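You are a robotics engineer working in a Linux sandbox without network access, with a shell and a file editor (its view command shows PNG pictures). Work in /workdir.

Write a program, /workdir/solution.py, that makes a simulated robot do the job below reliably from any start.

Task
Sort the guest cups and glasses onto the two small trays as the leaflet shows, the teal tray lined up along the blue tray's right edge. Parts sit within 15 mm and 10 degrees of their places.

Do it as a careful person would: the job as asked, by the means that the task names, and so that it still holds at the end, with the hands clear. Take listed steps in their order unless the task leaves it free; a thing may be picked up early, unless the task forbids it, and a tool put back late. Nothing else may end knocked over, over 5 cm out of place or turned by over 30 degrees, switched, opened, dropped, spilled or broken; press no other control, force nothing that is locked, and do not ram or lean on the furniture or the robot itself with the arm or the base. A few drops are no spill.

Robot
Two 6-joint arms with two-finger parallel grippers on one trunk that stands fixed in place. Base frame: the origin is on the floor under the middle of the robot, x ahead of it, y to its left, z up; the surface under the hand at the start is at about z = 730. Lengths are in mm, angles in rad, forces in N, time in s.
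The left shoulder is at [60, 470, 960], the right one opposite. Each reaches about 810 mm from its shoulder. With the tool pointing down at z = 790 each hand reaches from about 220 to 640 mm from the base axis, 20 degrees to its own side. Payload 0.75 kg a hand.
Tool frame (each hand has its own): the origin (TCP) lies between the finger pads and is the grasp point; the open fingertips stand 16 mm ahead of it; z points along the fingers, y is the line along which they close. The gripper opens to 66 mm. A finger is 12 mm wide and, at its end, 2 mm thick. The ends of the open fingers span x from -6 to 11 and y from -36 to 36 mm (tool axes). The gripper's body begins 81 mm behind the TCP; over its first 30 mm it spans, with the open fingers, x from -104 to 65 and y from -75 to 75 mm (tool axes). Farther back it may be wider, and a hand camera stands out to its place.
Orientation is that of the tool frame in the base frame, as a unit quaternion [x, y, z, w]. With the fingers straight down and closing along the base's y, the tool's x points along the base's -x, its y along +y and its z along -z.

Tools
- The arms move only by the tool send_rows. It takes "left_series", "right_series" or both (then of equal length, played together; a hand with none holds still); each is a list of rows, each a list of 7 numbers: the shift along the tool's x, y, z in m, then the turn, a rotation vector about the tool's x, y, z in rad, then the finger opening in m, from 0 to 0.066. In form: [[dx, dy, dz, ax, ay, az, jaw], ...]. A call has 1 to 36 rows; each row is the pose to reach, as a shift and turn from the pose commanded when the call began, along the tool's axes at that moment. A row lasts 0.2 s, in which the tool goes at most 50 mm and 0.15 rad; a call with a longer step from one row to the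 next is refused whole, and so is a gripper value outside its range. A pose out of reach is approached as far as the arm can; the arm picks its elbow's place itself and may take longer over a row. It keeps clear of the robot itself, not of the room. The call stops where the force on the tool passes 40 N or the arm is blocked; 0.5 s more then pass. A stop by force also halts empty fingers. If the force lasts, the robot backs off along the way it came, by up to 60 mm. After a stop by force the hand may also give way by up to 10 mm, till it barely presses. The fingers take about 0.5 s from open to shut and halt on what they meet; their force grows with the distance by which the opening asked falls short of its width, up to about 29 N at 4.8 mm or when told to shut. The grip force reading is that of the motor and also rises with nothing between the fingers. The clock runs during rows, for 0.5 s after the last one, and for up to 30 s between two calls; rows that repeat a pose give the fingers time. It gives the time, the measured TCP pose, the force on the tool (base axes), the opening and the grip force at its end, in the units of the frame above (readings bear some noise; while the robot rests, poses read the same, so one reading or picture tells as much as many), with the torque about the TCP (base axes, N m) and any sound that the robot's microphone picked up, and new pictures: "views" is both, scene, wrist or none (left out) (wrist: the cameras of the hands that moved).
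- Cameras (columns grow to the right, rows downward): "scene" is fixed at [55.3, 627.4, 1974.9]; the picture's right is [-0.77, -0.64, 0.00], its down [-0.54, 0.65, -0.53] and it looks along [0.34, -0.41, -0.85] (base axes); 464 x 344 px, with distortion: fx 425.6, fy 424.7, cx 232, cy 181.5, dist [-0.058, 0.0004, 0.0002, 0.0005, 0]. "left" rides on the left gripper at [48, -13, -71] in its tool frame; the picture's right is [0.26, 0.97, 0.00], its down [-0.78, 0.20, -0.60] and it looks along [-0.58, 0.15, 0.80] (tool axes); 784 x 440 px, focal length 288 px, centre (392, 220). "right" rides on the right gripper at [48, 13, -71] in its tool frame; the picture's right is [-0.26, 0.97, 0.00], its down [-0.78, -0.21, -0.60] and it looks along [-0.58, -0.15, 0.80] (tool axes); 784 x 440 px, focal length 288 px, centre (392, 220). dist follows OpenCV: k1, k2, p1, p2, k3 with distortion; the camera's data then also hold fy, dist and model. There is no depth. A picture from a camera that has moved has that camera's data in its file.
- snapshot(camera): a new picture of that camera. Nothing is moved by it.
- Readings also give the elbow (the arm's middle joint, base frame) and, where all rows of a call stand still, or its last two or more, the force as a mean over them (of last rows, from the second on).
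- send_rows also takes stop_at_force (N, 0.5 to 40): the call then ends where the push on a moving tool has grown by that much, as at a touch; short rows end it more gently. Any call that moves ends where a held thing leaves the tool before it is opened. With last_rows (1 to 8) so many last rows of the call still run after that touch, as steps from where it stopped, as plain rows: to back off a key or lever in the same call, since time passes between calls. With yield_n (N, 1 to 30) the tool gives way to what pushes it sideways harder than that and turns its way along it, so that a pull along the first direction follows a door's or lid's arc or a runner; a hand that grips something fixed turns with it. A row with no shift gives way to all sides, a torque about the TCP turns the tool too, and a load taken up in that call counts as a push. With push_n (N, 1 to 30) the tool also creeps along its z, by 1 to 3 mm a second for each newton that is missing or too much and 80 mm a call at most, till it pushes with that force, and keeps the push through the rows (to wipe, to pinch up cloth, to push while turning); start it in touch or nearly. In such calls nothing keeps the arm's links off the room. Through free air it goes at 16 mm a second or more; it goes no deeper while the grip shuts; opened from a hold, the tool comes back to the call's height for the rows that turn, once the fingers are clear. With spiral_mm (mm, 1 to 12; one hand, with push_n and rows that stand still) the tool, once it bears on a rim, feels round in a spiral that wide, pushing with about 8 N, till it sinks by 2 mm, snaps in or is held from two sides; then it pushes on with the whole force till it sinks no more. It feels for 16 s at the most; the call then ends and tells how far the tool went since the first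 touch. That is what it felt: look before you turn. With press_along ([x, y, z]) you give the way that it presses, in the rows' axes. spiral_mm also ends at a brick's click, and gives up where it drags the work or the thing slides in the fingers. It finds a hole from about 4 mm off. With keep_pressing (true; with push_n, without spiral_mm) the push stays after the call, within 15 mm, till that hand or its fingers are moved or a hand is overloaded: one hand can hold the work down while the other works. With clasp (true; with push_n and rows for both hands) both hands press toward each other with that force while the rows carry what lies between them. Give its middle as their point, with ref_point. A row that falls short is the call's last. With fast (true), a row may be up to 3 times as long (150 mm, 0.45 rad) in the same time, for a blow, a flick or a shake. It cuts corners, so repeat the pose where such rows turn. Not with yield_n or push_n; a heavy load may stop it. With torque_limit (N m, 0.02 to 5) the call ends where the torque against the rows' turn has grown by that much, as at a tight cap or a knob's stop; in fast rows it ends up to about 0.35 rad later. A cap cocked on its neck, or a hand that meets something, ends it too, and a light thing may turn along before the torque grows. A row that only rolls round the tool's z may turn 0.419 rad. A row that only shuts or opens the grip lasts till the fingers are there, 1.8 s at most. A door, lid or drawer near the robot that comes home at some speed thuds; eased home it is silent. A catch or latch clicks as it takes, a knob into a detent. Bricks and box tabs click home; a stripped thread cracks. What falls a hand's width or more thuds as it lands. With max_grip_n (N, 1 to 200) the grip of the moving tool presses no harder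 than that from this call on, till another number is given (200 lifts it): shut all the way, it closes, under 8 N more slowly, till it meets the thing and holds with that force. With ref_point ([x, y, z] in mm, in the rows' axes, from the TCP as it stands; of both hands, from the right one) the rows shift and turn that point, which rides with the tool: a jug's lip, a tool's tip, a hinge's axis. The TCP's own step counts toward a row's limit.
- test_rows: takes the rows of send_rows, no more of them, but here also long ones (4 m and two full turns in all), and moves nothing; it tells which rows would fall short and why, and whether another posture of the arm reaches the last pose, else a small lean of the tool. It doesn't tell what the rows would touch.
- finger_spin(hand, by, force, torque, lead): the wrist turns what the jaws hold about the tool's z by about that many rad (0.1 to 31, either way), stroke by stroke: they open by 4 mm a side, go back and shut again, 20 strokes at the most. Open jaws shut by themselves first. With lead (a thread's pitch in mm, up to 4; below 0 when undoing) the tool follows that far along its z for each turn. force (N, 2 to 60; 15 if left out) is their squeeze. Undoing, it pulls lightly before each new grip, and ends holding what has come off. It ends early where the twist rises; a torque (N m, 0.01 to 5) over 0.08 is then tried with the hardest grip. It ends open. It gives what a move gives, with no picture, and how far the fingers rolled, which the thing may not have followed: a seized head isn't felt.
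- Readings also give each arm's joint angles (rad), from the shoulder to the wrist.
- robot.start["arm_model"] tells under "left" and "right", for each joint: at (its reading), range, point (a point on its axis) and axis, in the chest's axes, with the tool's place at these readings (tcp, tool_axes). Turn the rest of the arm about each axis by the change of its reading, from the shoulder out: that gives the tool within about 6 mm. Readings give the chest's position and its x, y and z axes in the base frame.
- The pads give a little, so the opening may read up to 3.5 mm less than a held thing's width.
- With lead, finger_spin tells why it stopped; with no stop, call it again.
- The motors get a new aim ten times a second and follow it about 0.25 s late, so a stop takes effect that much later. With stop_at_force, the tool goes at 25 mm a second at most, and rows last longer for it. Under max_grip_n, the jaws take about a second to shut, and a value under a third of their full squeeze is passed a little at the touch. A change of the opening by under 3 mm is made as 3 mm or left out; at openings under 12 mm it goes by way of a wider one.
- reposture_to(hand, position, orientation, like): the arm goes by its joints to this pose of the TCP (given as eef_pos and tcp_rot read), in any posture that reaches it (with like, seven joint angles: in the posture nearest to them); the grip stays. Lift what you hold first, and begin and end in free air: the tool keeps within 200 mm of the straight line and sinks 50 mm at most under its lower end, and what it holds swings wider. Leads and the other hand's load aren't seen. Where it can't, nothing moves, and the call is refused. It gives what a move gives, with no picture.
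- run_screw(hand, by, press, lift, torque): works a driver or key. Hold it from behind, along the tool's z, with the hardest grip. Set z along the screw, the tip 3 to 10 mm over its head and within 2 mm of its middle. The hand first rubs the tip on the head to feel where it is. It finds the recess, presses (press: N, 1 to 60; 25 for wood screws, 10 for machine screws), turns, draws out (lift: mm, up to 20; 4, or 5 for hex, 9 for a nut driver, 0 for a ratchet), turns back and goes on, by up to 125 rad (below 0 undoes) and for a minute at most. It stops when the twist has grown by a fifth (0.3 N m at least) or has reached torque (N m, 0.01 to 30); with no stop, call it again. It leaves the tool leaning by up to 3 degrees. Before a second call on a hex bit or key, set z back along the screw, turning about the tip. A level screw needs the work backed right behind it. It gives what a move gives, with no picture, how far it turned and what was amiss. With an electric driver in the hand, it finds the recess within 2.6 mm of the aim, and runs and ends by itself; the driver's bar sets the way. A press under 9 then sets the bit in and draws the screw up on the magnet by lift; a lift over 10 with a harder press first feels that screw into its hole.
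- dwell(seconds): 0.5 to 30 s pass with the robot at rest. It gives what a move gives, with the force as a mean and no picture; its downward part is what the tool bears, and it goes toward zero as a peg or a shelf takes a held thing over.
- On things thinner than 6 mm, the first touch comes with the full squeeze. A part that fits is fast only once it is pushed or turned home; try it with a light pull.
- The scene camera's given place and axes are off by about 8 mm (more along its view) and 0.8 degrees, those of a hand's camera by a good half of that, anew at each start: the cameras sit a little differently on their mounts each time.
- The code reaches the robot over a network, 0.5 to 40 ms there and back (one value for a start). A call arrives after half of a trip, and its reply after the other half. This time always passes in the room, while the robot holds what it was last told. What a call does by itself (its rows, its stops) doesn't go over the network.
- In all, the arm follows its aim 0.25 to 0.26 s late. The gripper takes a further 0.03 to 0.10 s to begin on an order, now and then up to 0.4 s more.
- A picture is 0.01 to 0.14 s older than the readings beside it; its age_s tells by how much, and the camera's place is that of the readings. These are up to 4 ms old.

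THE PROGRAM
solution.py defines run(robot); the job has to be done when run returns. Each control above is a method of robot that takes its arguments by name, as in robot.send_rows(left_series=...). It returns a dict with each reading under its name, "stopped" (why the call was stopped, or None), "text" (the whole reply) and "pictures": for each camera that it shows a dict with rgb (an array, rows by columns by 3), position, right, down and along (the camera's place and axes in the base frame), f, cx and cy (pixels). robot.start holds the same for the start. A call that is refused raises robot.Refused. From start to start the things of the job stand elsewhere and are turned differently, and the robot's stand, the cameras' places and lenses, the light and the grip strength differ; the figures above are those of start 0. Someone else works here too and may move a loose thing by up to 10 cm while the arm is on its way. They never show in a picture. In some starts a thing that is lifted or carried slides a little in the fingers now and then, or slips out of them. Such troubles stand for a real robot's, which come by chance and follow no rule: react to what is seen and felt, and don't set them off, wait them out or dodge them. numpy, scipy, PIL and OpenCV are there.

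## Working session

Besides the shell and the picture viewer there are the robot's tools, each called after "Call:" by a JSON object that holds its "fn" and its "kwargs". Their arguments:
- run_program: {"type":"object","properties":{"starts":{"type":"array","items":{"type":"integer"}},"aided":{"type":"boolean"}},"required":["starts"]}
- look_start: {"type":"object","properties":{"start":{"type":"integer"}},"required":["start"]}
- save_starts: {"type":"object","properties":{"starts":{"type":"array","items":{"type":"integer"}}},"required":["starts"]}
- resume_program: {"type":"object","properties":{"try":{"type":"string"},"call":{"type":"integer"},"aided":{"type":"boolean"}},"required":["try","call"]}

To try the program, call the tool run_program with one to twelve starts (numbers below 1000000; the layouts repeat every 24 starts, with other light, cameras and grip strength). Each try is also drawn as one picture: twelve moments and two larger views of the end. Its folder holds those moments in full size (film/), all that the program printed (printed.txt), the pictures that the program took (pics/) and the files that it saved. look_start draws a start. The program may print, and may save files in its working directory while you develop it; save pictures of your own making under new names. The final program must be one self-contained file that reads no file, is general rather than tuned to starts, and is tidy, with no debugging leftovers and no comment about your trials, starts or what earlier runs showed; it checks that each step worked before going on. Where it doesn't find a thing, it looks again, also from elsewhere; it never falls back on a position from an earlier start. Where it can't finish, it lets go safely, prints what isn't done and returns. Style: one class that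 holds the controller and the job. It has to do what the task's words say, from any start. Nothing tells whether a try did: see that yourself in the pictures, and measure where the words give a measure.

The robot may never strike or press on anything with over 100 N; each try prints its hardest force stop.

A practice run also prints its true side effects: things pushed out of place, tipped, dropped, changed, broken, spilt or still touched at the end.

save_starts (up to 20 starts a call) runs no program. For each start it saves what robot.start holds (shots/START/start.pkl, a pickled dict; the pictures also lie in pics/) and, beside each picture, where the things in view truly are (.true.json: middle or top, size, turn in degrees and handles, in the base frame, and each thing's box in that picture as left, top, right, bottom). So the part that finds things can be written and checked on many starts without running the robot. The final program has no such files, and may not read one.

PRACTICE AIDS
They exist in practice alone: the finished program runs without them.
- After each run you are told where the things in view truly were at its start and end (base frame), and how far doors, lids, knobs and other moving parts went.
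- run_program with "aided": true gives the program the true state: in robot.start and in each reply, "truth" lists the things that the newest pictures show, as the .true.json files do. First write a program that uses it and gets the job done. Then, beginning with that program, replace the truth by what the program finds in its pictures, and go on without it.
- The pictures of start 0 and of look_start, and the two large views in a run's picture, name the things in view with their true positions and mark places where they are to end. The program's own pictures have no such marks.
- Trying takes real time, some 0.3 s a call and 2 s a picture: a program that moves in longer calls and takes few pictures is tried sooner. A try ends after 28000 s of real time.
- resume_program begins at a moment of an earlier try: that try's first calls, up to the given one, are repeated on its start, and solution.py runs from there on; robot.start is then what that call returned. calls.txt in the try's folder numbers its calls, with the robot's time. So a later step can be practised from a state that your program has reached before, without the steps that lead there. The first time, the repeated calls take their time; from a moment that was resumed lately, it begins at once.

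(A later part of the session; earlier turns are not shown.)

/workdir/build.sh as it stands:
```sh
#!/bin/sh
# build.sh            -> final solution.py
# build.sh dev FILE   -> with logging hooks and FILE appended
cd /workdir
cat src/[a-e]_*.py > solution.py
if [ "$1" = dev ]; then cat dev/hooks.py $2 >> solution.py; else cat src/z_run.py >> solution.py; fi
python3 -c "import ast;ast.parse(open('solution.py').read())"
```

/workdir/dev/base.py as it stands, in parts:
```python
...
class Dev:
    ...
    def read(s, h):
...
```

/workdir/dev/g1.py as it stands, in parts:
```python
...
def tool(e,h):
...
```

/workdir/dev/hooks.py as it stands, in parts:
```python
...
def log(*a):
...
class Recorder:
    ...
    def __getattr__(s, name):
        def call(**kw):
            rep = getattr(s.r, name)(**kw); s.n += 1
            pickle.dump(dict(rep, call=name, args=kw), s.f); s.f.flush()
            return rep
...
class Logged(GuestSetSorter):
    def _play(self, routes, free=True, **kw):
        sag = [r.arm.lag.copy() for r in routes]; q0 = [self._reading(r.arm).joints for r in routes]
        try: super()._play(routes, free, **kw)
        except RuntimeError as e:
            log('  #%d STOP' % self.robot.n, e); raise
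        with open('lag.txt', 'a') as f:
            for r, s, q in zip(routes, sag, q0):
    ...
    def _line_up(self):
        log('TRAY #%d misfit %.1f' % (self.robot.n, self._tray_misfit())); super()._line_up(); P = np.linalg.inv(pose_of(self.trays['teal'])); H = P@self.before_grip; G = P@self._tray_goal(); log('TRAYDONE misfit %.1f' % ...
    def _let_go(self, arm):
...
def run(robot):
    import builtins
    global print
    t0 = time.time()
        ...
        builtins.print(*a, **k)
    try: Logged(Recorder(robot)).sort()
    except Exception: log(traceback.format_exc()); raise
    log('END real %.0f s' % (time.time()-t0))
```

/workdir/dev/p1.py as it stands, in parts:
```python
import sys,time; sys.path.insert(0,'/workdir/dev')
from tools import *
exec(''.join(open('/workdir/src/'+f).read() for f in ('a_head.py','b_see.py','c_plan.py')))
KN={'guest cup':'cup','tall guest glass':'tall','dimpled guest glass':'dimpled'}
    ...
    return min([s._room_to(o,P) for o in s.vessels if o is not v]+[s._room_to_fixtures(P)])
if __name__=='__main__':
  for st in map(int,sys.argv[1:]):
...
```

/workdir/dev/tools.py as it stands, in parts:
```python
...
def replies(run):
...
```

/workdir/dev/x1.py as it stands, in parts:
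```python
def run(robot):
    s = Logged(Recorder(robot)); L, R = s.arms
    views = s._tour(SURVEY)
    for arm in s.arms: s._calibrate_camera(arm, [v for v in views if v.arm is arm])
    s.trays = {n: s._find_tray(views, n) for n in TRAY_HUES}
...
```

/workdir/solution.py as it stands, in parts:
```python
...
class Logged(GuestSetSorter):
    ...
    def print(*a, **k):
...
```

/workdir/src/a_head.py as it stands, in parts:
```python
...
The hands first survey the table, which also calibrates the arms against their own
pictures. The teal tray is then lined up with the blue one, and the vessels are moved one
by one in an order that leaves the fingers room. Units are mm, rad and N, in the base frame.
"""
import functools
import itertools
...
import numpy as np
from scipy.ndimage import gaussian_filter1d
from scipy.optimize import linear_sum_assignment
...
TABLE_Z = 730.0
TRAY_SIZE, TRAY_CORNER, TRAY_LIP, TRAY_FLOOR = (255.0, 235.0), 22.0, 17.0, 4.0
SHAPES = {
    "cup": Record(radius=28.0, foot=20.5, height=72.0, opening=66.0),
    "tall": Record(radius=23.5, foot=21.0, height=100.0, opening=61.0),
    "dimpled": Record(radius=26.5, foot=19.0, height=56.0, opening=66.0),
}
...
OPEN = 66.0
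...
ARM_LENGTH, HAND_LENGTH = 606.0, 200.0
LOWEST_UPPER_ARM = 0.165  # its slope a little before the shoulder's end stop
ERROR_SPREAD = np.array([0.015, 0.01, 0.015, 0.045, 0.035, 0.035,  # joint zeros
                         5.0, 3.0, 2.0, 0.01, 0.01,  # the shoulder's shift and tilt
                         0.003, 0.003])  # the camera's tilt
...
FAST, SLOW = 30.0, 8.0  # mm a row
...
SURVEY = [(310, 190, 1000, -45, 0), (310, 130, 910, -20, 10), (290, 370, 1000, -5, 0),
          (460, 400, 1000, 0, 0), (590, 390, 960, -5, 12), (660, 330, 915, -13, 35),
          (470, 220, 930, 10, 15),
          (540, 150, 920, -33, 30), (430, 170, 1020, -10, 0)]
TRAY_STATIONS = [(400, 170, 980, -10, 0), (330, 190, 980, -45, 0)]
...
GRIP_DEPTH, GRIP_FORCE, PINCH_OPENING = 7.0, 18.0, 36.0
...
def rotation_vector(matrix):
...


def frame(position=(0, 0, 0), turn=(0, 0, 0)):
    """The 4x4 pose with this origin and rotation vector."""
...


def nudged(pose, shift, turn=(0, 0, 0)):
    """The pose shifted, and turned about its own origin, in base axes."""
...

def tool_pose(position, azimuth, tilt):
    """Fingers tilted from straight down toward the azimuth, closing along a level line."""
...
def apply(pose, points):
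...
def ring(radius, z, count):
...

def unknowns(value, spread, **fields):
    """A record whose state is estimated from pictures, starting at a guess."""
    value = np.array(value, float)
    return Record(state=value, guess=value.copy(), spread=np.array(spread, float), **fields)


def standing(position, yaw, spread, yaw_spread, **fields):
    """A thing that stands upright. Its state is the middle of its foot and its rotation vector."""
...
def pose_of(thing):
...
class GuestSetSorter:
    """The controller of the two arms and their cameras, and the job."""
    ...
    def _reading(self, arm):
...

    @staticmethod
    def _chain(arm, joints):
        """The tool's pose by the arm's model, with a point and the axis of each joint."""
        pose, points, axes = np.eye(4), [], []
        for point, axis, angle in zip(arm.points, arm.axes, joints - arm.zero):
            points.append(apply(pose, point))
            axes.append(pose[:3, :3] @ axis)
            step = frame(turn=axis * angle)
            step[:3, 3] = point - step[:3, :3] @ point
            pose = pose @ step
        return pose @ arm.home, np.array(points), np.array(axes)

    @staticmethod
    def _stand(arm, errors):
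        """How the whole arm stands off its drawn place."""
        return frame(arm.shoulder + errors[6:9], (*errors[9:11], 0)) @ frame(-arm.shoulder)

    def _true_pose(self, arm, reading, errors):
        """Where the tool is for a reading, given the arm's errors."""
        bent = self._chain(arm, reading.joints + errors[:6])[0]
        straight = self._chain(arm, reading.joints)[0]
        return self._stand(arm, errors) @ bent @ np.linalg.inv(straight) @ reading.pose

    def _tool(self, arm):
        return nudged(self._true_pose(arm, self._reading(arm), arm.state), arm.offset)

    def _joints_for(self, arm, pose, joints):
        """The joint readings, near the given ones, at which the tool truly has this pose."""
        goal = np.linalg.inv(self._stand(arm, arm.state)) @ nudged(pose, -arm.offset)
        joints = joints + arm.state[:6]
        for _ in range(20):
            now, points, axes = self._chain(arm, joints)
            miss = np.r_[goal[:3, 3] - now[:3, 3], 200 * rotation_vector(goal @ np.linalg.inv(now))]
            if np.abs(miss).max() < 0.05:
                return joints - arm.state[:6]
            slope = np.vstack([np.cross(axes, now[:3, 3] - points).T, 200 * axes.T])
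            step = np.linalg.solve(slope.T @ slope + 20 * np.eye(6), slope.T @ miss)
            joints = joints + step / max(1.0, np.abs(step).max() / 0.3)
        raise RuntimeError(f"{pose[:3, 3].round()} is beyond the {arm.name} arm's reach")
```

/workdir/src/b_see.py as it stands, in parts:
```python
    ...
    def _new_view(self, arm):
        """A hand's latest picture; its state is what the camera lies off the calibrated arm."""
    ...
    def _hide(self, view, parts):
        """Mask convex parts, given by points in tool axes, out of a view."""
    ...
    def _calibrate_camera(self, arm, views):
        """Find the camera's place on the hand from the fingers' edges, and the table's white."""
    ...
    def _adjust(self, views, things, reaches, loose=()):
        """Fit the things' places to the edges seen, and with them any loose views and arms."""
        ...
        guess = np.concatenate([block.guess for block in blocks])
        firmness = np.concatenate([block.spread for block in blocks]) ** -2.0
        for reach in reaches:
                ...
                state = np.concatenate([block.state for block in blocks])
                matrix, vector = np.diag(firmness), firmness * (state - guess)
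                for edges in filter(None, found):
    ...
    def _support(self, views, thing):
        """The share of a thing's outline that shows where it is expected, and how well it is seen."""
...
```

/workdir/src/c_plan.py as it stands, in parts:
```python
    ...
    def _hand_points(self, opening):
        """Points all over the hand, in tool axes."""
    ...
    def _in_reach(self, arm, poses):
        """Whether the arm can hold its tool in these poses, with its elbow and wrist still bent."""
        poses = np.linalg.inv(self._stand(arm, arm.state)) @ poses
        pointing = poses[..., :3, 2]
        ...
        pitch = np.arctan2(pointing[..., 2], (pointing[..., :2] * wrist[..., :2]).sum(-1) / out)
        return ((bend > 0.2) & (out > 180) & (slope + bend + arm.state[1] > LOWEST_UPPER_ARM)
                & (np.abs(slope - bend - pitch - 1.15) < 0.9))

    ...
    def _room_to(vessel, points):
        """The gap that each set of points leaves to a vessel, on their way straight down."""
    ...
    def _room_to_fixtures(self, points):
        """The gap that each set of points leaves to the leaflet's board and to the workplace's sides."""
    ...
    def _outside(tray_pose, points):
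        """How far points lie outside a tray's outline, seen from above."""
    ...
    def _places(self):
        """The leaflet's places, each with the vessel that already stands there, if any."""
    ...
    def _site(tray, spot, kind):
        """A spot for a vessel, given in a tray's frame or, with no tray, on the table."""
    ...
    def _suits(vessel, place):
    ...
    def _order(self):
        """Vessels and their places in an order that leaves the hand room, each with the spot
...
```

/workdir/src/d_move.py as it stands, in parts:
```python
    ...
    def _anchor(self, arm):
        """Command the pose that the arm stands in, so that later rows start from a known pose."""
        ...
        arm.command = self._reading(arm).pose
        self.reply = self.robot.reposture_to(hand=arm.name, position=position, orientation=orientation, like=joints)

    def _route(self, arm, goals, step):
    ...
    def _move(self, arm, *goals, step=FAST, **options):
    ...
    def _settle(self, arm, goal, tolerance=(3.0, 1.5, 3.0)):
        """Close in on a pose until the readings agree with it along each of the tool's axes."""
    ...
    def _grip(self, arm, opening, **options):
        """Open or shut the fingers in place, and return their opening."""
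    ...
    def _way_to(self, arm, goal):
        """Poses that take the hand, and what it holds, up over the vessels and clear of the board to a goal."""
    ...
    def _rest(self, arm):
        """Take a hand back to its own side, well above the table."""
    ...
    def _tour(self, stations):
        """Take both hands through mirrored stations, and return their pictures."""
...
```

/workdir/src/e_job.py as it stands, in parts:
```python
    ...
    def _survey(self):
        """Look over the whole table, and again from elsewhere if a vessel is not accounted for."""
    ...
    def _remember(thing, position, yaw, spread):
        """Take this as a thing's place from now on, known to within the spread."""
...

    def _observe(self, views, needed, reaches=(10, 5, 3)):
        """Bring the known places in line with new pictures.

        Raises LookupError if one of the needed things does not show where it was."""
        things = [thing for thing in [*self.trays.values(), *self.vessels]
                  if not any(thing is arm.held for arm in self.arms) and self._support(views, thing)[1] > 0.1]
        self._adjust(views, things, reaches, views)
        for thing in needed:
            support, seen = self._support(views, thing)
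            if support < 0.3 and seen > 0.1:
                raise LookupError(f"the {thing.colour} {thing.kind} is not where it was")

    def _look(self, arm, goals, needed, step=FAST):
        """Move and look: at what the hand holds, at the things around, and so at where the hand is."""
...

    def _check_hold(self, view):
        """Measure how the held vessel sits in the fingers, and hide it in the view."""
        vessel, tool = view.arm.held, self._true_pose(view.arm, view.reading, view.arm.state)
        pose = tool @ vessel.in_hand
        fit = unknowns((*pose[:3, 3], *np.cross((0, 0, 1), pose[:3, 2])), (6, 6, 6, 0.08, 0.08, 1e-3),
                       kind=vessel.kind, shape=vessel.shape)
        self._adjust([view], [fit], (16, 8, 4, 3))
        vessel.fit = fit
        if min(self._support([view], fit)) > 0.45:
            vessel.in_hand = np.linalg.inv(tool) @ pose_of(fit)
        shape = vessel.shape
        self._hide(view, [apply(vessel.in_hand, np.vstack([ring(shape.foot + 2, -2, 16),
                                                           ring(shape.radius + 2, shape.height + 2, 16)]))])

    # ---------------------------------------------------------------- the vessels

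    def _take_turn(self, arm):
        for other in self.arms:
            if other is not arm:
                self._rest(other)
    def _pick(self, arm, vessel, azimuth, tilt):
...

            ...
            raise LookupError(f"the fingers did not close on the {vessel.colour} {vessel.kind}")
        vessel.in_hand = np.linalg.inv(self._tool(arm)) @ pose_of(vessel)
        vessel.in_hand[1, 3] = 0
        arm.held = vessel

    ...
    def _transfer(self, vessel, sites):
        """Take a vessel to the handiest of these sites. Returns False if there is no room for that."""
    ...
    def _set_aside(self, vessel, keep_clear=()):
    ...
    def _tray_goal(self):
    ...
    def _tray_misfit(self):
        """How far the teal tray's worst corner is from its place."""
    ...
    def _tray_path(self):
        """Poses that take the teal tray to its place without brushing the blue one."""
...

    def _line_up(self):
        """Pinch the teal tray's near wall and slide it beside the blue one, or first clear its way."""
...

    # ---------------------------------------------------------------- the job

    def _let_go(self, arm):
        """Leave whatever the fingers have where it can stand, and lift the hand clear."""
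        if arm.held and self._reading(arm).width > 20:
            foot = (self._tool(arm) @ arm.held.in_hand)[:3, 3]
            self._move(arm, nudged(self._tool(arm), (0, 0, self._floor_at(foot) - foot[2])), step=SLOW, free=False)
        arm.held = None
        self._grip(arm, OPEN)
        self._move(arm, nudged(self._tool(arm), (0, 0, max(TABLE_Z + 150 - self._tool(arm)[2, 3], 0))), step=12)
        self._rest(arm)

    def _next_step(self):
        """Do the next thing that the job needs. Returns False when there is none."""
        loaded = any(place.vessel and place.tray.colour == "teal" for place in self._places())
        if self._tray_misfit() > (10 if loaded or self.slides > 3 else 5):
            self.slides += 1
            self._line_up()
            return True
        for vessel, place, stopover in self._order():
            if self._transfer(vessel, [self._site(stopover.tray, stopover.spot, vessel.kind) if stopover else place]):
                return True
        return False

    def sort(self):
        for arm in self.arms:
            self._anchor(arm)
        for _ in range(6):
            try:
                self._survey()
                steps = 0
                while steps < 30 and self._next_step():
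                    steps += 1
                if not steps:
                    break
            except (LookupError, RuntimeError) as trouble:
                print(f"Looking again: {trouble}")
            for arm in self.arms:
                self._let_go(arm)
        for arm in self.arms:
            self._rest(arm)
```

View /workdir/v/a.png

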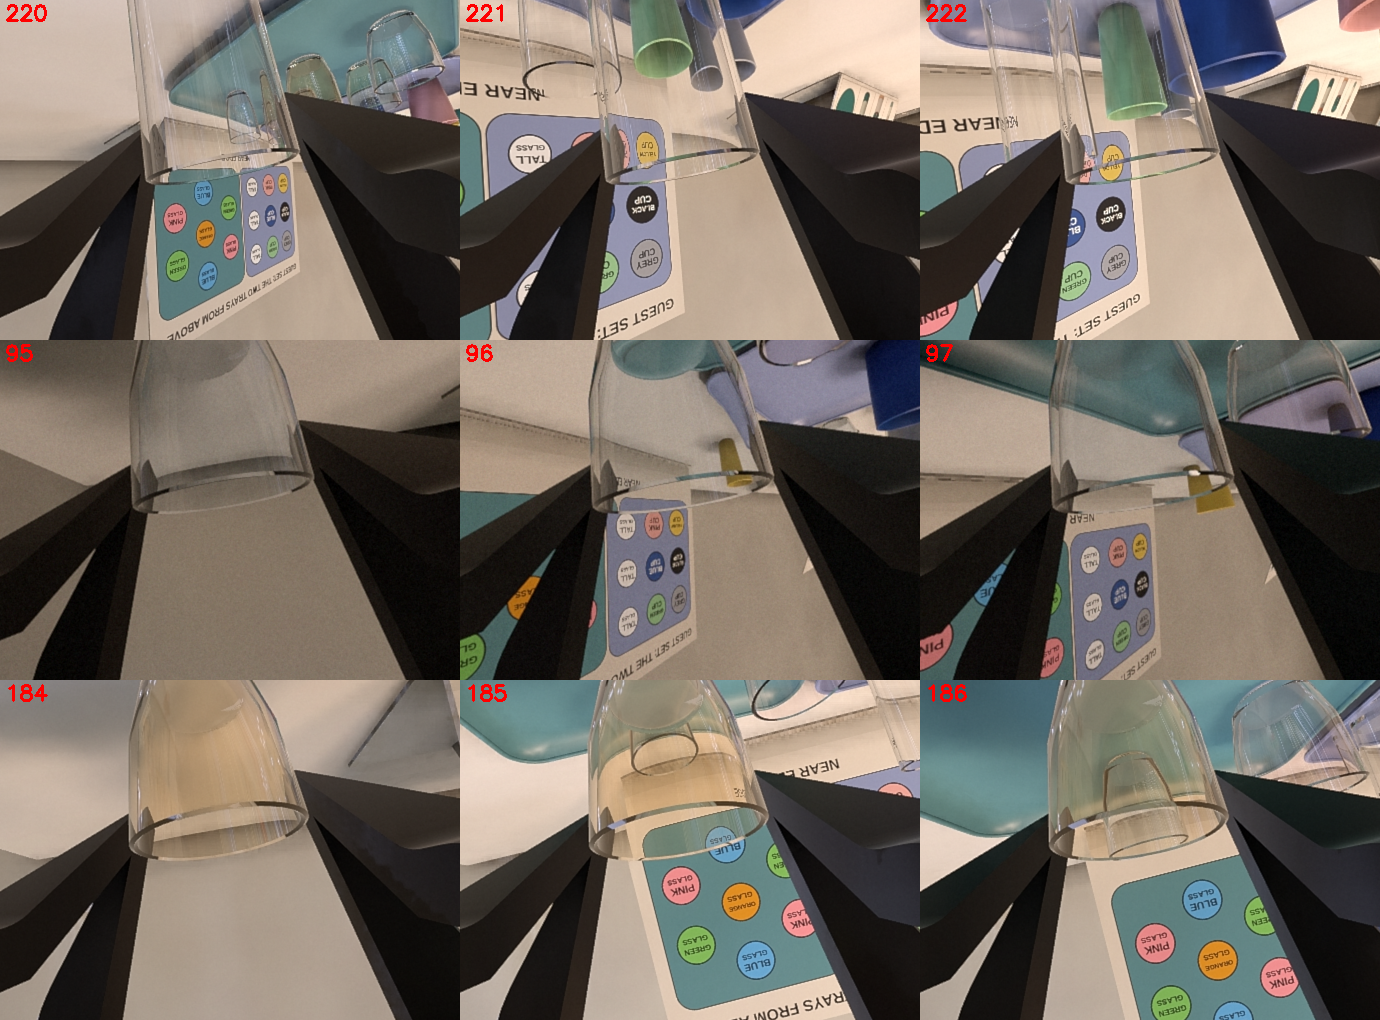

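```bash
cd /workdir && python3 - <<'EOF'
import re
def sub(f,a,b,n=1):
    s=open(f).read(); assert s.count(a)>=1,(f,a); open(f,'w').write(s.replace(a,b) if n==0 else s.replace(a,b,n))
A,B,C,D,E=['src/'+x for x in ('a_head.py','b_see.py','c_plan.py','d_move.py','e_job.py')]
sub(A,'from scipy.ndimage','from scipy.linalg import block_diag\nfrom scipy.ndimage')
sub(A,'''def unknowns(value, spread, **fields):
    """A record whose state is estimated from pictures, starting at a guess."""
    value = np.array(value, float)
    return Record(state=value, guess=value.copy(), spread=np.array(spread, float), **fields)
''','''def unknowns(value, spread, **fields):
    """A record whose state is estimated from pictures, starting at a guess."""
    value = np.array(value, float)
    return Record(state=value, guess=value.copy(), firmness=np.diag(np.power(spread, -2.0)), **fields)
''')
sub(B,"firmness = np.concatenate([block.spread for block in blocks]) ** -2.0","firmness = block_diag(*(block.firmness for block in blocks))")
sub(B,"matrix, vector = np.diag(firmness), firmness * (state - guess)","matrix, vector = firmness.copy(), firmness @ (state - guess)")
sub(A,"LOWEST_UPPER_ARM = 0.165  # its slope a little before the shoulder's end stop\n","LOWEST_UPPER_ARM = 0.165  # its slope a little before the shoulder's end stop\nNEAREST_X = 280.0  # of the tool at the table's height; any nearer, the hand meets the robot's base\n")
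sub(C,'''        """Whether the arm can hold its tool in these poses, with its elbow and wrist still bent."""
''','''        """Whether the arm can hold its tool in these poses, off the base and with elbow and wrist still bent."""
        ahead = poses[..., 0, 3] - 55 * poses[..., 0, 2] + (poses[..., 2, 3] - TABLE_Z) / 2 > NEAREST_X
''')
sub(C,"return ((bend > 0.2) & (out > 180)","return (ahead & (bend > 0.2) & (out > 180)")
sub(D,'''        self.reply = self.robot.reposture_to(hand=arm.name, position=position, orientation=orientation, like=joints)
''','''        with contextlib.suppress(self.robot.Refused):
            self.reply = self.robot.reposture_to(hand=arm.name, position=position, orientation=orientation, like=joints)
''')
sub(A,'import functools','import contextlib\nimport functools')
s=open(E).read()
a=s.index('    def _observe'); b=s.index('    def _look')
s=s[:a]+'''    def _observe(self, views, needed, reaches=(10, 5, 3)):
        """Bring the known places in line with new pictures.

        Raises LookupError if a thing does not show where it was; for the needed ones a doubt is enough."""
        things = [thing for thing in [*self.trays.values(), *self.vessels]
                  if not any(thing is arm.held for arm in self.arms) and self._support(views, thing)[1] > 0.1]
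        self._adjust(views, things, reaches, views)
        for thing in things:
            support, seen = self._support(views, thing)
            if (0.3 - support) * min(seen, 1) > (0.03 if any(thing is other for other in needed) else 0.1):
                raise LookupError(f"the {thing.colour} {thing.kind} is not where it was")

'''+s[b:]
a=s.index('        fit = unknowns((*pose'); b=s.index('        shape = vessel.shape\n        self._hide')
s=s[:a]+'''        fit = unknowns((*pose[:3, 3], *rotation_vector(pose)), (6, 0.3, 6, 0.005, 0.05, 0.005),
                       kind=vessel.kind, shape=vessel.shape)
        axes = block_diag(tool[:3, :3], tool[:3, :3])
        fit.firmness = axes @ fit.firmness @ axes.T
        before = self._support([view], fit)[0]
        self._adjust([view], [fit], (24, 12, 6, 3))
        vessel.fit = fit
        if self._support([view], fit)[0] > max(before + 0.1, 0.6):
            vessel.in_hand = np.linalg.inv(tool) @ pose_of(fit)
'''+s[b:]
s=s.replace("(*pose[:3, 3], *rotation_vector(pose))","(*pose[:3, 3], *np.cross((0, 0, 1), pose[:3, 2]))")
s=s.replace('''        vessel.in_hand = np.linalg.inv(self._tool(arm)) @ pose_of(vessel)
''','''        vessel.taken_at = self._tool(arm)
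        vessel.in_hand = np.linalg.inv(vessel.taken_at) @ pose_of(vessel)
''')
a=s.index('    def _line_up'); b=s.index('    # ---------------------------------------------------------------- the job')
s=s[:a]+'''    @staticmethod
    def _pinches():
        """The tool's poses, in a tray's frame, with the fingers round one of its walls; the handiest first."""
        ahead, aside = np.divide(TRAY_SIZE, 2) - 5.5
        steps = (0, -30, 30, -60, 60, -80, 80)
        walls = [[(-ahead, along, math.pi / 2) for along in steps], [(ahead, along, math.pi / 2) for along in steps],
                 [(along, -aside, 0) for along in steps], [(along, aside, 0) for along in steps]]
        return [tool_pose((x, y, TRAY_FLOOR + 19), azimuth, 0) for wall in walls for x, y, azimuth in wall]

    def _best_slide(self, arm, aboard):
        """The pinch with most room that takes the teal tray farthest, and the vessel that it passes closest."""
        hand, path, slides = self._hand_points(PINCH_OPENING), np.array(self._tray_path()), []
        for pinch in self._pinches():
            poses = path @ pinch
            points = np.array([apply(pose, hand) for pose in poses])
            tips = points[:, points[0, :, 2] < TABLE_Z + TRAY_LIP + 5]
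            free = (self._in_reach(arm, poses) & self._in_reach(arm, frame((0, 0, 130)) @ poses)
                    & (self._outside(pose_of(self.trays["blue"]), tips).min(1) > 2) & (self._room_to_fixtures(points) > 5))
            length = np.argmin([*free, False])
            if length >= min(len(path), 10):
                gaps = [self._room_to(vessel, points[0]) if any(vessel is other for other in aboard) else
                        min(self._room_to(vessel, points[:length]).min(),
                            *(self._outside(pose, vessel.state[:3]) - vessel.shape.radius for pose in path[:length]))
                        for vessel in self.vessels]
                slides.append(Record(pinch=pinch, path=path[:length], gap=min(gaps), nearest=self.vessels[np.argmin(gaps)]))
        if not slides:
            raise RuntimeError("the teal tray is out of reach")
        return max(slides, key=lambda slide: (min(slide.gap, 7), len(slide.path)))

    def _line_up(self):
        """Pinch a wall of the teal tray and slide it toward its place, or first clear its way."""
        arm, teal = self.arms[1], self.trays["teal"]
        aboard = [vessel for vessel in self.vessels if self._outside(pose_of(teal), vessel.state[:3]) < 0]
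        slide = self._best_slide(arm, aboard)
        if slide.gap < 5:
            path = self._tray_path()
            if not self._set_aside(slide.nearest, path + [pose @ frame((-50, 0, 0)) for pose in path]):
                raise RuntimeError(f"the {slide.nearest.colour} {slide.nearest.kind} is in the teal tray's way")
            return
        self._take_turn(arm)
        arm.jaw, pinch = PINCH_OPENING, slide.pinch
        self._look(arm, self._way_to(arm, nudged(pose_of(teal) @ pinch, (0, 0, 130))), [teal])
        self._look(arm, [nudged(pose_of(teal) @ pinch, (0, 0, 35))], [teal], step=15)
        self._move(arm, pose_of(teal) @ pinch, step=SLOW)
        self._settle(arm, pose_of(teal) @ pinch, (4.0, 3.0, 1.5))
        if not 5 < self._grip(arm, 0, max_grip_n=200) < 18:
            raise LookupError("the fingers did not close on the teal tray's wall")
        pinch = pinch @ frame((np.linalg.inv(pose_of(teal) @ pinch) @ self._tool(arm))[:3, 3] * (1, 0, 1))
        self._move(arm, *slide.path[1:] @ pinch, step=SLOW, free=False)
        self._settle(arm, slide.path[-1] @ pinch, (1.5, 1.5, 3.0))
        self._grip(arm, PINCH_OPENING)
        self._move(arm, nudged(self._tool(arm), (0, 0, 130)), step=12)
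        moved = slide.path[-1] @ np.linalg.inv(pose_of(teal))
        for thing in [teal, *aboard]:
            self._remember(thing, apply(moved, thing.state[:3]), thing.state[5] + rotation_vector(moved)[2], 8.0)
        arm.jaw = OPEN
        self._observe(self._tour(TRAY_STATIONS), self.trays.values(), (20, 10, 5, 3))
        for thing in [teal, *aboard]:
            self._remember(thing, thing.state[:3], thing.state[5], 1.0)

'''+s[b:]
a=s.index('    def _let_go')
s=s[:a]+'''    def _let_go(self, arm):
        """Put back what the fingers still hold, and take the hand clear."""
        vessel, pinching = arm.held, arm.jaw < PINCH_OPENING and not arm.held
        with contextlib.suppress(RuntimeError):
            if vessel and self._reading(arm).width > 20:
                home = nudged(vessel.taken_at, vessel.state[:3] - (vessel.taken_at @ vessel.in_hand)[:3, 3])
                self._move(arm, *self._way_to(arm, nudged(home, (0, 0, 10))), step=15)
                self._move(arm, home, step=4, free=False)
        arm.held = None
        with contextlib.suppress(RuntimeError):
            if arm.jaw < PINCH_OPENING:
                self._grip(arm, PINCH_OPENING if pinching and self._reading(arm).width < 20 else OPEN)
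            if self._tool(arm)[2, 3] < TABLE_Z + 140:
                self._move(arm, nudged(self._tool(arm), (0, 0, TABLE_Z + 150 - self._tool(arm)[2, 3])), step=12)
                self._anchor(arm)
            self._rest(arm)

    def _next_step(self):
        """Do the next thing that the job needs. Returns False when there is none."""
        loaded = any(place.vessel and place.tray.colour == "teal" for place in self._places())
        if self._tray_misfit() > (12 if loaded or self.slides > 3 else 8):
            self.slides += 1
            self._line_up()
            return True
        for vessel, place, stopover in self._order():
            if self._transfer(vessel, [self._site(stopover.tray, stopover.spot, vessel.kind) if stopover else place]):
                return True
        return False

    def sort(self):
        for arm in self.arms:
            self._anchor(arm)
        for _ in range(8):
            try:
                self._survey()
                steps = 0
                while steps < 30 and self._next_step():
                    steps += 1
                if not steps:
                    break
            except (LookupError, RuntimeError) as trouble:
                print(f"Looking again: {trouble}")
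            for arm in self.arms:
                self._let_go(arm)
        for arm in self.arms:
            self._let_go(arm)
'''
open(E,'w').write(s)
EOF
cat > dev/h1.py <<'EOF'
"""replay in-hand fits of a recorded run"""
import sys,re; sys.path.insert(0,'/workdir/dev'); sys.path.insert(0,'/workdir')
from tools import *
import solution as S, types
np.set_printoptions(suppress=True,linewidth=200)
class Replay:
    class Refused(Exception): pass
    def __init__(s,L): s.L=L; s.start=L[0]
def sorter(run):
    L=replies(run); s=S.GuestSetSorter(Replay(L))
    for arm in s.arms:
        vs=[]
        for r in L[3:12]:
            if arm.name in (r.get('pictures') or {}): s.reply=r; vs.append(s._new_view(arm))
        s._calibrate_camera(arm,vs)
    return s,L
if __name__=='__main__':
  for run in sys.argv[1:]:
    s,L=sorter(run); last=None; R=[]
    for l in open(f'/workdir/runs/{run}/out.txt'):
        m=re.match(r'PICK #\d+ (\w+) \[.*\] (\w+) az (\S+) tilt (\S+)',l)
        if m: name,arm,tilt=m[1],s.arms[m[2]=='right'],float(m[4]); first=True; kind={'C':'cup','T':'tall','D':'dimpled'}[name[-1]]
        m=re.match(r'\s+#(\d+)',l)
        if m: last=int(m[1])
        if l.strip().startswith('hold'):
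            n=[float(x) for x in re.findall(r'-?\d+\.?\d*',l)]
            s.reply=L[last]; T=s._tool(arm); sh=S.SHAPES[kind]
            if first:
                v=S.standing((0,0,0),0,1,1,kind=kind,shape=sh); P=np.linalg.inv(T)@S.frame(); 
                P[:3,3]=np.subtract(n[2:5],n[5:8])-P[:3,2]*sh.height; v.in_hand=P; first=False; out=[]; R.append((name,tilt,last,out))
            arm.held=v; view=s._new_view(arm); old=v.in_hand.copy(); op=view.open.copy()
            f0=S.unknowns((*(T@old)[:3,3],*np.cross((0,0,1),(T@old)[:3,2])),[1]*6,kind=kind,shape=sh); b=s._support([view],f0)[0]
            s._check_hold(view); view.open=op; F=np.linalg.inv(T)@S.pose_of(v.fit)
            top=lambda P:S.apply(P,(0,0,sh.height))
            out.append('%.2f>%.2f%s %s %.0f'%(b,s._support([view],v.fit)[0],'*' if (old!=v.in_hand).any() else ' ',(top(F)-top(old)).round().astype(int),np.degrees(np.cross(old[:3,2],F[:3,2]))[1]))
            arm.held=None
    for r in R: print(*r[:3],' | '.join(r[3]))
EOF
./build.sh dev; export OMP_NUM_THREADS=1; python3 dev/h1.py 009_start25 009_start27 009_start28
```

```text
greeC 31.0 45 0.78>0.87  [ 0  0 -1] 0 | 0.66>0.87* [ 1  0 -1] -0 | 0.84>0.91  [0 0 0] -0
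greyC 22.0 57 0.19>0.84* [ 0  0 -1] -1 | 0.78>0.69  [0 0 0] 0 | 0.81>0.78  [0 0 0] -0
pinkD 54.0 69 0.00>0.00  [-1  0 -3] -2 | 0.20>0.00  [ 0  0 -4] -3 | 0.00>0.00  [ 0  0 -3] -2
cleaT 45.0 80 0.62>0.81* [-1  0  1] 0 | 0.37>0.72* [-1  0  1] -2 | 0.72>0.66  [-1  0  1] -0
blueC 31.0 91 0.34>0.94* [ 0  0 -1] -1 | 0.87>0.84  [1 0 0] -1 | 0.94>0.94  [0 0 0] 0
blacC 31.0 104 0.32>0.56  [1 0 1] -1 | 0.27>0.55  [1 0 1] -2 | 0.27>0.52  [1 0 1] -2
yellC 22.0 117 0.31>0.79* [ 0 -1  0] -1 | 0.78>0.91* [0 0 0] -0 | 0.81>0.84  [0 0 0] -0
cleaT 50.0 129 0.38>0.47  [-3  0  4] 3 | 0.29>0.49  [-5  0  7] 5 | 0.43>0.69* [-4  0  6] 5
blueD 39.0 141 0.19>0.59  [-1  0  2] 3 | 0.26>0.50  [-1  0  2] 4 | 0.04>0.61* [  4   0 -13] -5
oranD 54.0 154 0.03>0.00  [-1  0 -1] -0 | 0.05>0.00  [-1  0 -1] -0 | 0.00>0.00  [-1  0 -2] -1
blacC 0.0 167 0.44>0.62* [-2  0  1] 0 | 0.60>0.89* [ 2  0 -2] -0 | 0.91>0.88  [0 0 0] 0
greeD 22.0 181 0.27>0.46  [ 0  0 -2] 0 | 0.22>0.78* [-1  0  0] -0 | 0.58>0.81* [-1  0  3] 0
pinkD 12.0 193 0.31>0.58  [-1  0  1] 1 | 0.52>0.81* [-1  0  1] 1 | 0.65>0.65  [0 0 0] 0
pinkC 50.0 205 0.41>0.48  [ 2  0 -2] -2 | 0.56>0.94* [ 1  0 -1] -0
blueD 45.0 228 0.38>0.58  [ 0  0 -1] -1 | 0.62>0.68  [2 0 0] -2 | 0.65>0.64  [ 0  0 -1] -1
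greeD 39.0 242 0.30>0.70* [1 0 0] 2 | 0.70>0.76  [ 1  0 -1] 0 | 0.42>0.85* [ 0  0 -1] -1
cleaT 39.0 255 0.25>0.58  [ 4  0 -7] -1 | 0.45>0.56  [ 1  0 -2] -2 | 0.34>0.45  [-1  0  1] -2
cleaT 45.0 66 0.27>0.54  [2 0 4] 1 | 0.35>0.58  [ 1  0 -5] -1 | 0.27>0.31  [2 0 0] -2
greeC 31.0 77 0.26>0.43  [-1  0 -2] 1 | 0.16>0.63* [ 0  0 -3] 1 | 0.50>0.67* [0 0 1] -1
greyC 22.0 89 0.50>0.72* [ 1  0 -1] -1 | 0.69>0.81* [ 2  0 -2] -0 | 0.74>0.91* [-1  0  0] 1
yellC 22.0 102 0.12>0.33  [ 0  1 -3] 1 | 0.13>0.53  [ 1  1 -3] 1 | 0.10>0.35  [ 2  0 -3] -0
blueC 50.0 114 0.19>0.39  [ 0  0 -2] 2 | 0.25>0.00  [ 1  0 -1] 1 | 0.00>0.00  [ 0  0 -2] 2
pinkD 0.0 125 0.92>1.00  [0 0 1] 0 | 0.92>0.92  [0 0 0] 1 | 0.92>0.92  [0 0 0] 1
pinkC 39.0 137 0.42>1.00* [ 0  0 -1] -1 | 0.84>0.81  [ 1  0 -1] -0 | 0.81>0.90  [ 0  0 -1] 0
pinkD 31.0 148 0.08>0.59  [-2  0  2] -0 | 0.19>0.58  [-1  0  0] -0 | 0.35>0.88* [-1  0  1] -0
blueD 39.0 160 0.12>0.30  [ 0  0 -1] -1 | 0.31>0.73* [ 0  0 -2] -1 | 0.38>0.35  [-1  0 -1] -2
blacC 12.0 171 0.53>0.94* [ 0  0 -1] -0 | 0.91>0.97  [0 0 0] -0 | 0.81>0.94* [0 0 0] -0
oranD 39.0 184 0.12>0.43  [-3  0 11] 10 | 0.16>0.63* [-1  0  0] -1 | 0.31>0.93* [0 0 1] 1
blueD 45.0 197 0.50>0.72* [-2  0  6] 7 | 0.61>0.93* [0 0 0] 0 | 0.79>0.86  [0 0 0] 0
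greeD 39.0 208 0.56>0.46  [-1  0 -1] -3 | 0.48>0.48  [-4  0  9] 5 | 0.35>0.65* [ 1  0 -3] -1
cleaT 45.0 220 0.28>0.39  [-6  0 10] 6 | 0.45>0.50  [-7  0 14] 8 | 0.00>0.00  [-1  0  1] -0
blacC 0.0 233 0.48>0.61* [-3  0  1] 2 | 0.48>0.81* [ 4  0 -3] -0 | 0.68>0.58  [-5  1  3] 0
cleaT 31.0 245 0.35>0.81* [-1  0 -1] 2 | 0.36>0.92* [ 1  0 -2] -1 | 0.64>0.64  [ 0  0 -1] 0
greeD 12.0 256 0.32>0.71* [ 1  0 -1] 0 | 0.75>0.83  [0 0 0] -0 | 0.58>0.67  [0 0 1] -0
pinkD 0.0 267 0.96>0.92  [0 0 0] -1 | 0.93>0.89  [0 0 0] -1 | 0.89>0.93  [0 0 0] -1
pinkD 31.0 44 0.00>0.54  [-1  0 -1] -0 | 0.00>1.00* [-2  0  0] -1 | 1.00>1.00  [0 0 0] -0
pinkC 0.0 56 0.83>0.89  [ 0  0 -1] 1 | 0.69>0.89* [ 0  0 -1] 1 | 0.86>0.66  [-1  0  0] 2
blueC 31.0 70 0.28>0.74* [ 0  0 -2] 1 | 0.52>0.77* [ 0  0 -1] -0 | 0.67>0.77* [0 0 0] -0
blacC 22.0 83 0.23>0.53  [0 0 1] -3 | 0.19>0.62* [0 0 1] -3 | 0.59>0.59  [1 0 0] -1
blueD 45.0 95 0.26>0.29  [-1  0 14] 9 | 0.33>0.39  [-5  0  7] 4 | 0.26>0.28  [-2  0  2] 2
greeD 12.0 107 0.20>0.64* [-1  0  1] -0 | 0.92>0.88  [0 0 0] 0 | 0.00>0.92* [-2  0 -4] 1
greeC 12.0 121 0.74>0.97* [ 0  0 -1] -0 | 0.90>0.81  [0 0 0] 1 | 0.94>0.97  [0 0 0] 0
oranD 45.0 134 0.31>0.41  [-4  0  4] 4 | 0.26>0.30  [-4  0  6] 3 | 0.22>0.34  [-3  0  2] 1
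pinkD 0.0 145 0.96>0.92  [0 0 0] -0 | 0.42>0.93* [-2  0  7] 2 | 0.93>0.86  [0 0 0] 0
cleaT 22.0 158 0.50>0.65* [ 0  0 -1] 0 | 0.65>0.77* [0 0 1] 1 | 0.62>0.65  [0 0 0] 0
greyC 12.0 169 0.17>0.67* [-1  0 -1] -1 | 0.74>0.84  [ 0  0 -1] 1 | 0.65>0.74  [ 1  0 -1] 1
blueD 22.0 181 0.04>0.48  [-1  0 -1] 1 | 0.04>0.85* [-1  0 -2] 0 | 0.48>0.52  [0 0 0] 0
greeD 12.0 192 0.42>0.81* [1 0 0] -1 | 0.81>0.81  [0 0 0] -0 | 0.65>0.62  [0 0 1] 0
cleaT 50.0 207 0.47>0.40  [0 0 0] -1 | 0.40>0.59  [-2  0  2] 1 | 0.37>0.37  [-2  0  3] 1
pinkC 0.0 219 0.41>0.81* [ 0  0 -1] 1 | 0.85>0.74  [0 0 0] 0 | 0.79>0.91* [0 0 0] 0
cleaT 39.0 231 0.39>0.40  [-2  0  1] 1 | 0.32>0.64* [-3  0  3] 2 | 0.58>0.68* [-2  0  1] -0
blacC 22.0 243 0.39>0.90* [ 1  1 -1] -0 | 0.26>0.84* [ 1  0 -2] -1 | 0.74>0.87* [-1  0  0] 0
yellC 31.0 257 0.28>0.63* [ 0  0 -2] 1 | 0.67>0.78* [1 0 0] -1 | 0.47>0.74* [-1  0  0] 0
```

```bash
cd /workdir && python3 - <<'EOF'
E='src/e_job.py'
s=open(E).read()
a=s.index('    def _check_hold'); b=s.index('    # ---------------------------------------------------------------- the vessels')
s=s[:a]+'''    def _check_hold(self, view):
        """Measure how far the held vessel has slid in the fingers, and hide it in the view."""
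        vessel, shape = view.arm.held, view.arm.held.shape
        tool = self._true_pose(view.arm, view.reading, view.arm.state)
        fits = []
        for slid in (0, -3, 3, 6, 9, 12, 15):
            pose = tool @ vessel.in_hand @ frame((0, 0, -slid))
            fit = unknowns((*pose[:3, 3], *np.cross((0, 0, 1), pose[:3, 2])), (1, 1, 2, 0.015, 0.015, 1e-3),
                           kind=vessel.kind, shape=shape)
            self._adjust([view], [fit], (6, 3))
            fits.append((self._support([view], fit)[0] - 0.15 * bool(slid), fit))
        support, fit = max(fits, key=lambda pair: pair[0])
        vessel.fit = fit
        if support > 0.4:
            vessel.in_hand = np.linalg.inv(tool) @ pose_of(fit)
        self._hide(view, [apply(vessel.in_hand, np.vstack([ring(shape.foot + 2, -2, 16),
                                                           ring(shape.radius + 2, shape.height + 2, 16)]))])

'''+s[b:]
open(E,'w').write(s)
EOF
./build.sh dev; export OMP_NUM_THREADS=1; time python3 dev/h1.py 009_start25 009_start27 009_start28 | sed 's/  */ /g'
```

```text
greeC 31.0 45 0.78>0.94* [ 0 0 -1] 0 | 0.91>0.87* [0 0 0] -0 | 0.94>0.94* [0 0 0] -0
greyC 22.0 57 0.19>0.81* [-1 0 -1] -0 | 0.66>0.69* [0 0 0] -0 | 0.84>0.81* [0 0 0] -0
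pinkD 54.0 69 0.00>0.35 [11 0 8] 0 | 0.20>0.29 [0 0 1] 0 | 0.00>0.35 [12 0 8] -1
cleaT 45.0 80 0.62>0.80* [0 0 0] 0 | 0.35>0.66* [ 0 0 -1] -1 | 0.61>0.67* [0 0 0] -0
blueC 31.0 91 0.34>0.94* [ 0 0 -1] -0 | 0.87>0.87* [0 0 0] -0 | 0.84>0.94* [0 0 0] 0
blacC 31.0 104 0.32>0.63* [ 1 1 -1] -0 | 0.65>0.93* [ 1 0 -1] -0 | 0.93>0.83* [0 0 0] 0
yellC 22.0 117 0.31>0.94* [ 0 -1 -1] -0 | 0.94>0.94* [0 0 0] -0 | 0.90>0.94* [0 0 0] -0
cleaT 50.0 129 0.38>0.47* [-1 -2 1] 1 | 0.32>0.39 [-1 0 1] 1 | 0.29>0.61* [-1 2 0] 1
blueD 39.0 141 0.19>0.69* [-1 -1 0] 1 | 0.79>0.79* [0 0 0] -0 | 0.46>0.43* [0 0 0] 0
oranD 54.0 154 0.03>0.19 [ 1 -1 1] 0 | 0.05>0.21 [ 1 -1 1] 0 | 0.00>0.53 [ 0 -1 1] 0
blacC 0.0 167 0.44>0.59* [0 0 0] 0 | 0.63>0.94* [ 1 0 -1] -0 | 0.97>0.88* [0 0 0] 0
greeD 22.0 181 0.27>0.46* [ 0 0 -1] -0 | 0.72>0.76* [0 0 0] -0 | 0.56>0.96* [-1 0 2] 1
pinkD 12.0 193 0.31>0.65* [-1 0 1] 1 | 0.85>0.88* [0 0 0] 0 | 0.69>0.69* [0 0 0] 0
pinkC 50.0 205 0.41>0.75* [ 0 0 -1] -0 | 0.84>0.94* [0 0 0] 0
blueD 45.0 228 0.38>0.58* [ 0 -1 -1] -0 | 0.31>0.85* [0 0 1] 1 | 0.44>0.69* [ 0 0 -1] -1
greeD 39.0 242 0.30>0.50* [-1 0 1] 1 | 0.46>0.74* [0 0 1] 0 | 0.37>0.79* [ 0 0 -1] -1
cleaT 39.0 255 0.25>0.50* [ 0 1 -1] -0 | 0.48>0.71* [ 1 -1 -1] -1 | 0.29>0.48* [0 0 1] 0
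cleaT 45.0 66 0.27>0.35 [0 0 0] 0 | 0.35>0.61* [-2 -1 1] 1 | 0.54>0.48* [-1 0 0] 0
greeC 31.0 77 0.26>0.81* [-1 1 0] 0 | 0.58>0.87* [1 0 0] -0 | 0.68>0.90* [ 1 0 -1] -1
greyC 22.0 89 0.50>0.72* [ 0 0 -1] -0 | 0.56>0.77* [ 2 0 -1] -1 | 0.87>0.87* [0 0 0] -0
yellC 22.0 102 0.12>0.48* [ 0 1 -1] -0 | 0.55>0.81* [ 1 0 -1] -0 | 0.59>0.69* [ 1 0 -1] -0
blueC 50.0 114 0.19>0.66* [0 0 0] 0 | 0.00>0.53 [2 0 2] -0 | 0.00>0.55 [3 0 2] 0
pinkD 0.0 125 0.92>0.88* [0 0 0] 0 | 0.88>0.96* [0 0 0] -0 | 1.00>1.00* [0 0 0] 0
pinkC 39.0 137 0.42>0.94* [ 0 0 -1] -0 | 0.81>0.90* [ 1 0 -1] -0 | 0.77>0.97* [0 0 0] 0
pinkD 31.0 148 0.08>0.65* [-1 0 0] 0 | 0.58>0.58* [0 0 0] -0 | 0.77>0.85* [0 0 0] 0
blueD 39.0 160 0.12>0.30 [ 0 0 -1] -0 | 0.31>0.73* [ 0 0 -2] -1 | 0.38>0.50* [ 0 -1 1] 1
blacC 12.0 171 0.53>0.93* [ 0 0 -1] -0 | 0.84>0.94* [0 0 0] -0 | 0.84>0.91* [0 0 0] -0
oranD 39.0 184 0.12>0.73* [-1 0 1] 1 | 0.77>0.73* [0 0 0] 0 | 0.38>0.96* [ 1 0 -2] -1
blueD 45.0 197 0.50>0.67* [ 0 -1 0] 0 | 0.85>0.81* [0 0 0] 0 | 0.59>0.56* [0 0 0] -0
greeD 39.0 208 0.56>0.44* [ 0 -1 0] 0 | 0.48>0.74* [ 0 0 -2] -1 | 0.78>0.73* [0 0 0] -0
cleaT 45.0 220 0.28>0.83* [ 0 0 -1] -0 | 0.76>0.79* [0 0 0] -0 | 0.00>0.33 [5 1 6] -0
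blacC 0.0 233 0.48>0.75* [ 1 1 -1] 0 | 0.74>0.84* [0 0 0] 0 | 0.68>0.74* [0 0 0] 0
cleaT 31.0 245 0.35>0.85* [-2 0 1] 1 | 0.35>0.85* [ 1 0 -2] -1 | 0.63>0.65* [0 0 0] -0
greeD 12.0 256 0.32>0.67* [1 0 0] -0 | 0.83>0.84* [0 0 0] 0 | 0.60>0.64* [0 0 0] 0
pinkD 0.0 267 0.96>0.92* [0 0 0] -0 | 0.89>0.89* [0 0 0] -0 | 0.93>0.93* [0 0 0] -0
pinkD 31.0 44 0.00>0.58* [-1 0 -1] 0 | 1.00>0.93* [0 0 0] -0 | 0.96>0.96* [0 0 0] -0
pinkC 0.0 56 0.83>0.97* [ 0 0 -1] 0 | 0.89>0.91* [0 0 0] 0 | 0.89>0.82* [0 0 0] 0
blueC 31.0 70 0.28>0.87* [ 0 1 -1] -0 | 0.69>0.97* [ 0 0 -1] -0 | 0.94>0.87* [1 0 0] -0
blacC 22.0 83 0.23>0.65* [ 0 2 -1] -0 | 0.67>0.71* [ 1 0 -1] -1 | 0.74>0.84* [ 0 -1 0] -0
blueD 45.0 95 0.26>0.33 [1 0 0] -1 | 0.33>0.32 [-1 0 0] 0 | 0.26>0.33 [-1 -1 0] 0
greeD 12.0 107 0.20>0.68* [-1 0 0] 0 | 0.92>0.92* [0 0 0] 0 | 0.00>0.96* [-2 0 -4] 1
greeC 12.0 121 0.74>1.00* [ 0 0 -1] -0 | 0.90>0.97* [0 0 0] -0 | 0.97>0.97* [0 0 0] -0
oranD 45.0 134 0.31>0.38 [-1 0 0] 1 | 0.26>0.46 [-1 -1 -2] -0 | 0.22>0.55* [-1 -1 -1] 1
pinkD 0.0 145 0.96>0.96* [0 0 0] 0 | 0.27>0.96* [-2 0 8] 1 | 0.86>0.93* [0 0 0] 0
cleaT 22.0 158 0.50>0.65* [ 0 0 -1] -0 | 0.58>0.65* [0 0 0] -0 | 0.65>0.65* [0 0 0] 0
greyC 12.0 169 0.17>0.67* [ 0 0 -1] -0 | 0.77>0.90* [0 0 0] -0 | 0.74>0.74* [0 0 0] 0
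blueD 22.0 181 0.04>0.59* [-1 0 -1] 0 | 1.00>0.92* [0 0 0] -0 | 0.62>0.63* [0 0 0] 0
greeD 12.0 192 0.42>0.81* [1 0 0] -1 | 0.73>0.85* [0 0 0] -0 | 0.62>0.69* [0 0 0] -0
cleaT 50.0 207 0.47>0.39 [ 0 -1 -1] -0 | 0.40>0.62* [-1 -2 0] 0 | 0.56>0.53* [ 0 -1 -1] -1
pinkC 0.0 219 0.41>0.82* [ 0 0 -1] 0 | 0.91>0.85* [0 0 0] 0 | 0.91>0.82* [0 0 0] 0
cleaT 39.0 231 0.39>0.55* [-1 1 0] 0 | 0.38>0.68* [-1 -1 1] 1 | 0.55>0.68* [-1 0 0] 0
blacC 22.0 243 0.39>0.87* [ 0 1 -1] -0 | 0.27>0.87* [ 0 0 -2] -0 | 0.80>0.87* [0 0 0] -0
yellC 31.0 257 0.28>0.97* [ 0 1 -1] -0 | 0.81>0.97* [ 1 0 -1] -0 | 0.48>0.84* [ 0 0 -1] -0
real	0m6.758s
user	0m6.340s
sys	0m0.412s
```

```bash
cd /workdir && sed -i 's/- 0.15 \* bool(slid)/- 0.2 * bool(slid)/' src/e_job.py && python3 - <<'EOF'
s=open('dev/hooks.py').read()
s=s.replace("    try: Logged(Recorder(robot)).sort()\n","    s = Logged(Recorder(robot))\n    try: s.sort()\n")
s=s.replace("    log('END real %.0f s' % (time.time()-t0))","""    G = np.linalg.inv(s._tray_goal())@pose_of(s.trays['teal'])
    errs = [min([math.dist(v.state[:2], p.state[:2]) for v in s.vessels if s._suits(v, p)]+[999]) for p in s._places()]
    log('END real %.0f s, t %.0f, n %d' % (time.time()-t0, s.reply['t'], s.robot.n), 'tray', G[:2, 3].round(1), '%.1f' % np.degrees(G[1, 0]), 'errs', np.sort(errs)[::-1][:4].round(1))""")
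s=s.replace("H[:3, 3].round(1), np.degrees(math.atan2(-H[1, 1], -H[0, 1])).round(1),","H[:3, 3].round(1),")
s=s.replace("H = P@self.before_grip;","H = P@getattr(self, 'before_grip', P);")
s=s.replace("log('  #%d STOP' % self.robot.n, e); raise","log('  #%d STOP' % self.robot.n, e, '|', self.robot.last[:300]); raise")
s=s.replace("            pickle.dump(dict(rep, call","            if name == 'send_rows': s.last = ' '.join(l for l in rep['text'].split('\\n') if not l.startswith(('left_', 'right_', 't:', 'chest', 'left joints', 'right joints')))\n            if 'sound' in rep['text'] or 'heard' in rep['text']: log('  #%d SOUND' % s.n, s.last[:300])\n            pickle.dump(dict(rep, call")
open('dev/hooks.py','w').write(s)
EOF
cat > dev/rep.sh <<'EOF'
#!/bin/sh
# rep.sh NNN : compact report of a batch
cd /workdir
for d in runs/$1_*; do echo "== $d"; grep -E "^SURVEY|^TRAYDONE|^PRINT|STOP|SOUND|^END|Traceback|Error" $d/out.txt | sed -E 's/^(SURVEY #[0-9]+ [0-9]+ [0-9]+s).*/\1/' | cut -c1-230 | tr '\n' ';'; echo
python3 - $d <<'P'
import sys,re,numpy as np
for l in open(sys.argv[1]+'/out.txt'):
    m=re.match(r'PICK (#\d+ \w+).*tilt (\S+)',l)
    if m: who=m[1]+' t'+m[2]
    if l.strip().startswith('hold'):
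        n=[float(x) for x in re.findall(r'-?\d+\.?\d*',l)]
        if np.linalg.norm(n[5:8])>4: print('   slide',who,n[:2],n[5:])
    if l.startswith('PLACED'):
        n=[float(x) for x in re.findall(r'-?\d+\.?\d*',l)]
        if np.linalg.norm(n)>6: print('   off',who,n)
P
done
EOF
chmod +x dev/rep.sh; ./build.sh dev
```

```text
(no output)
```

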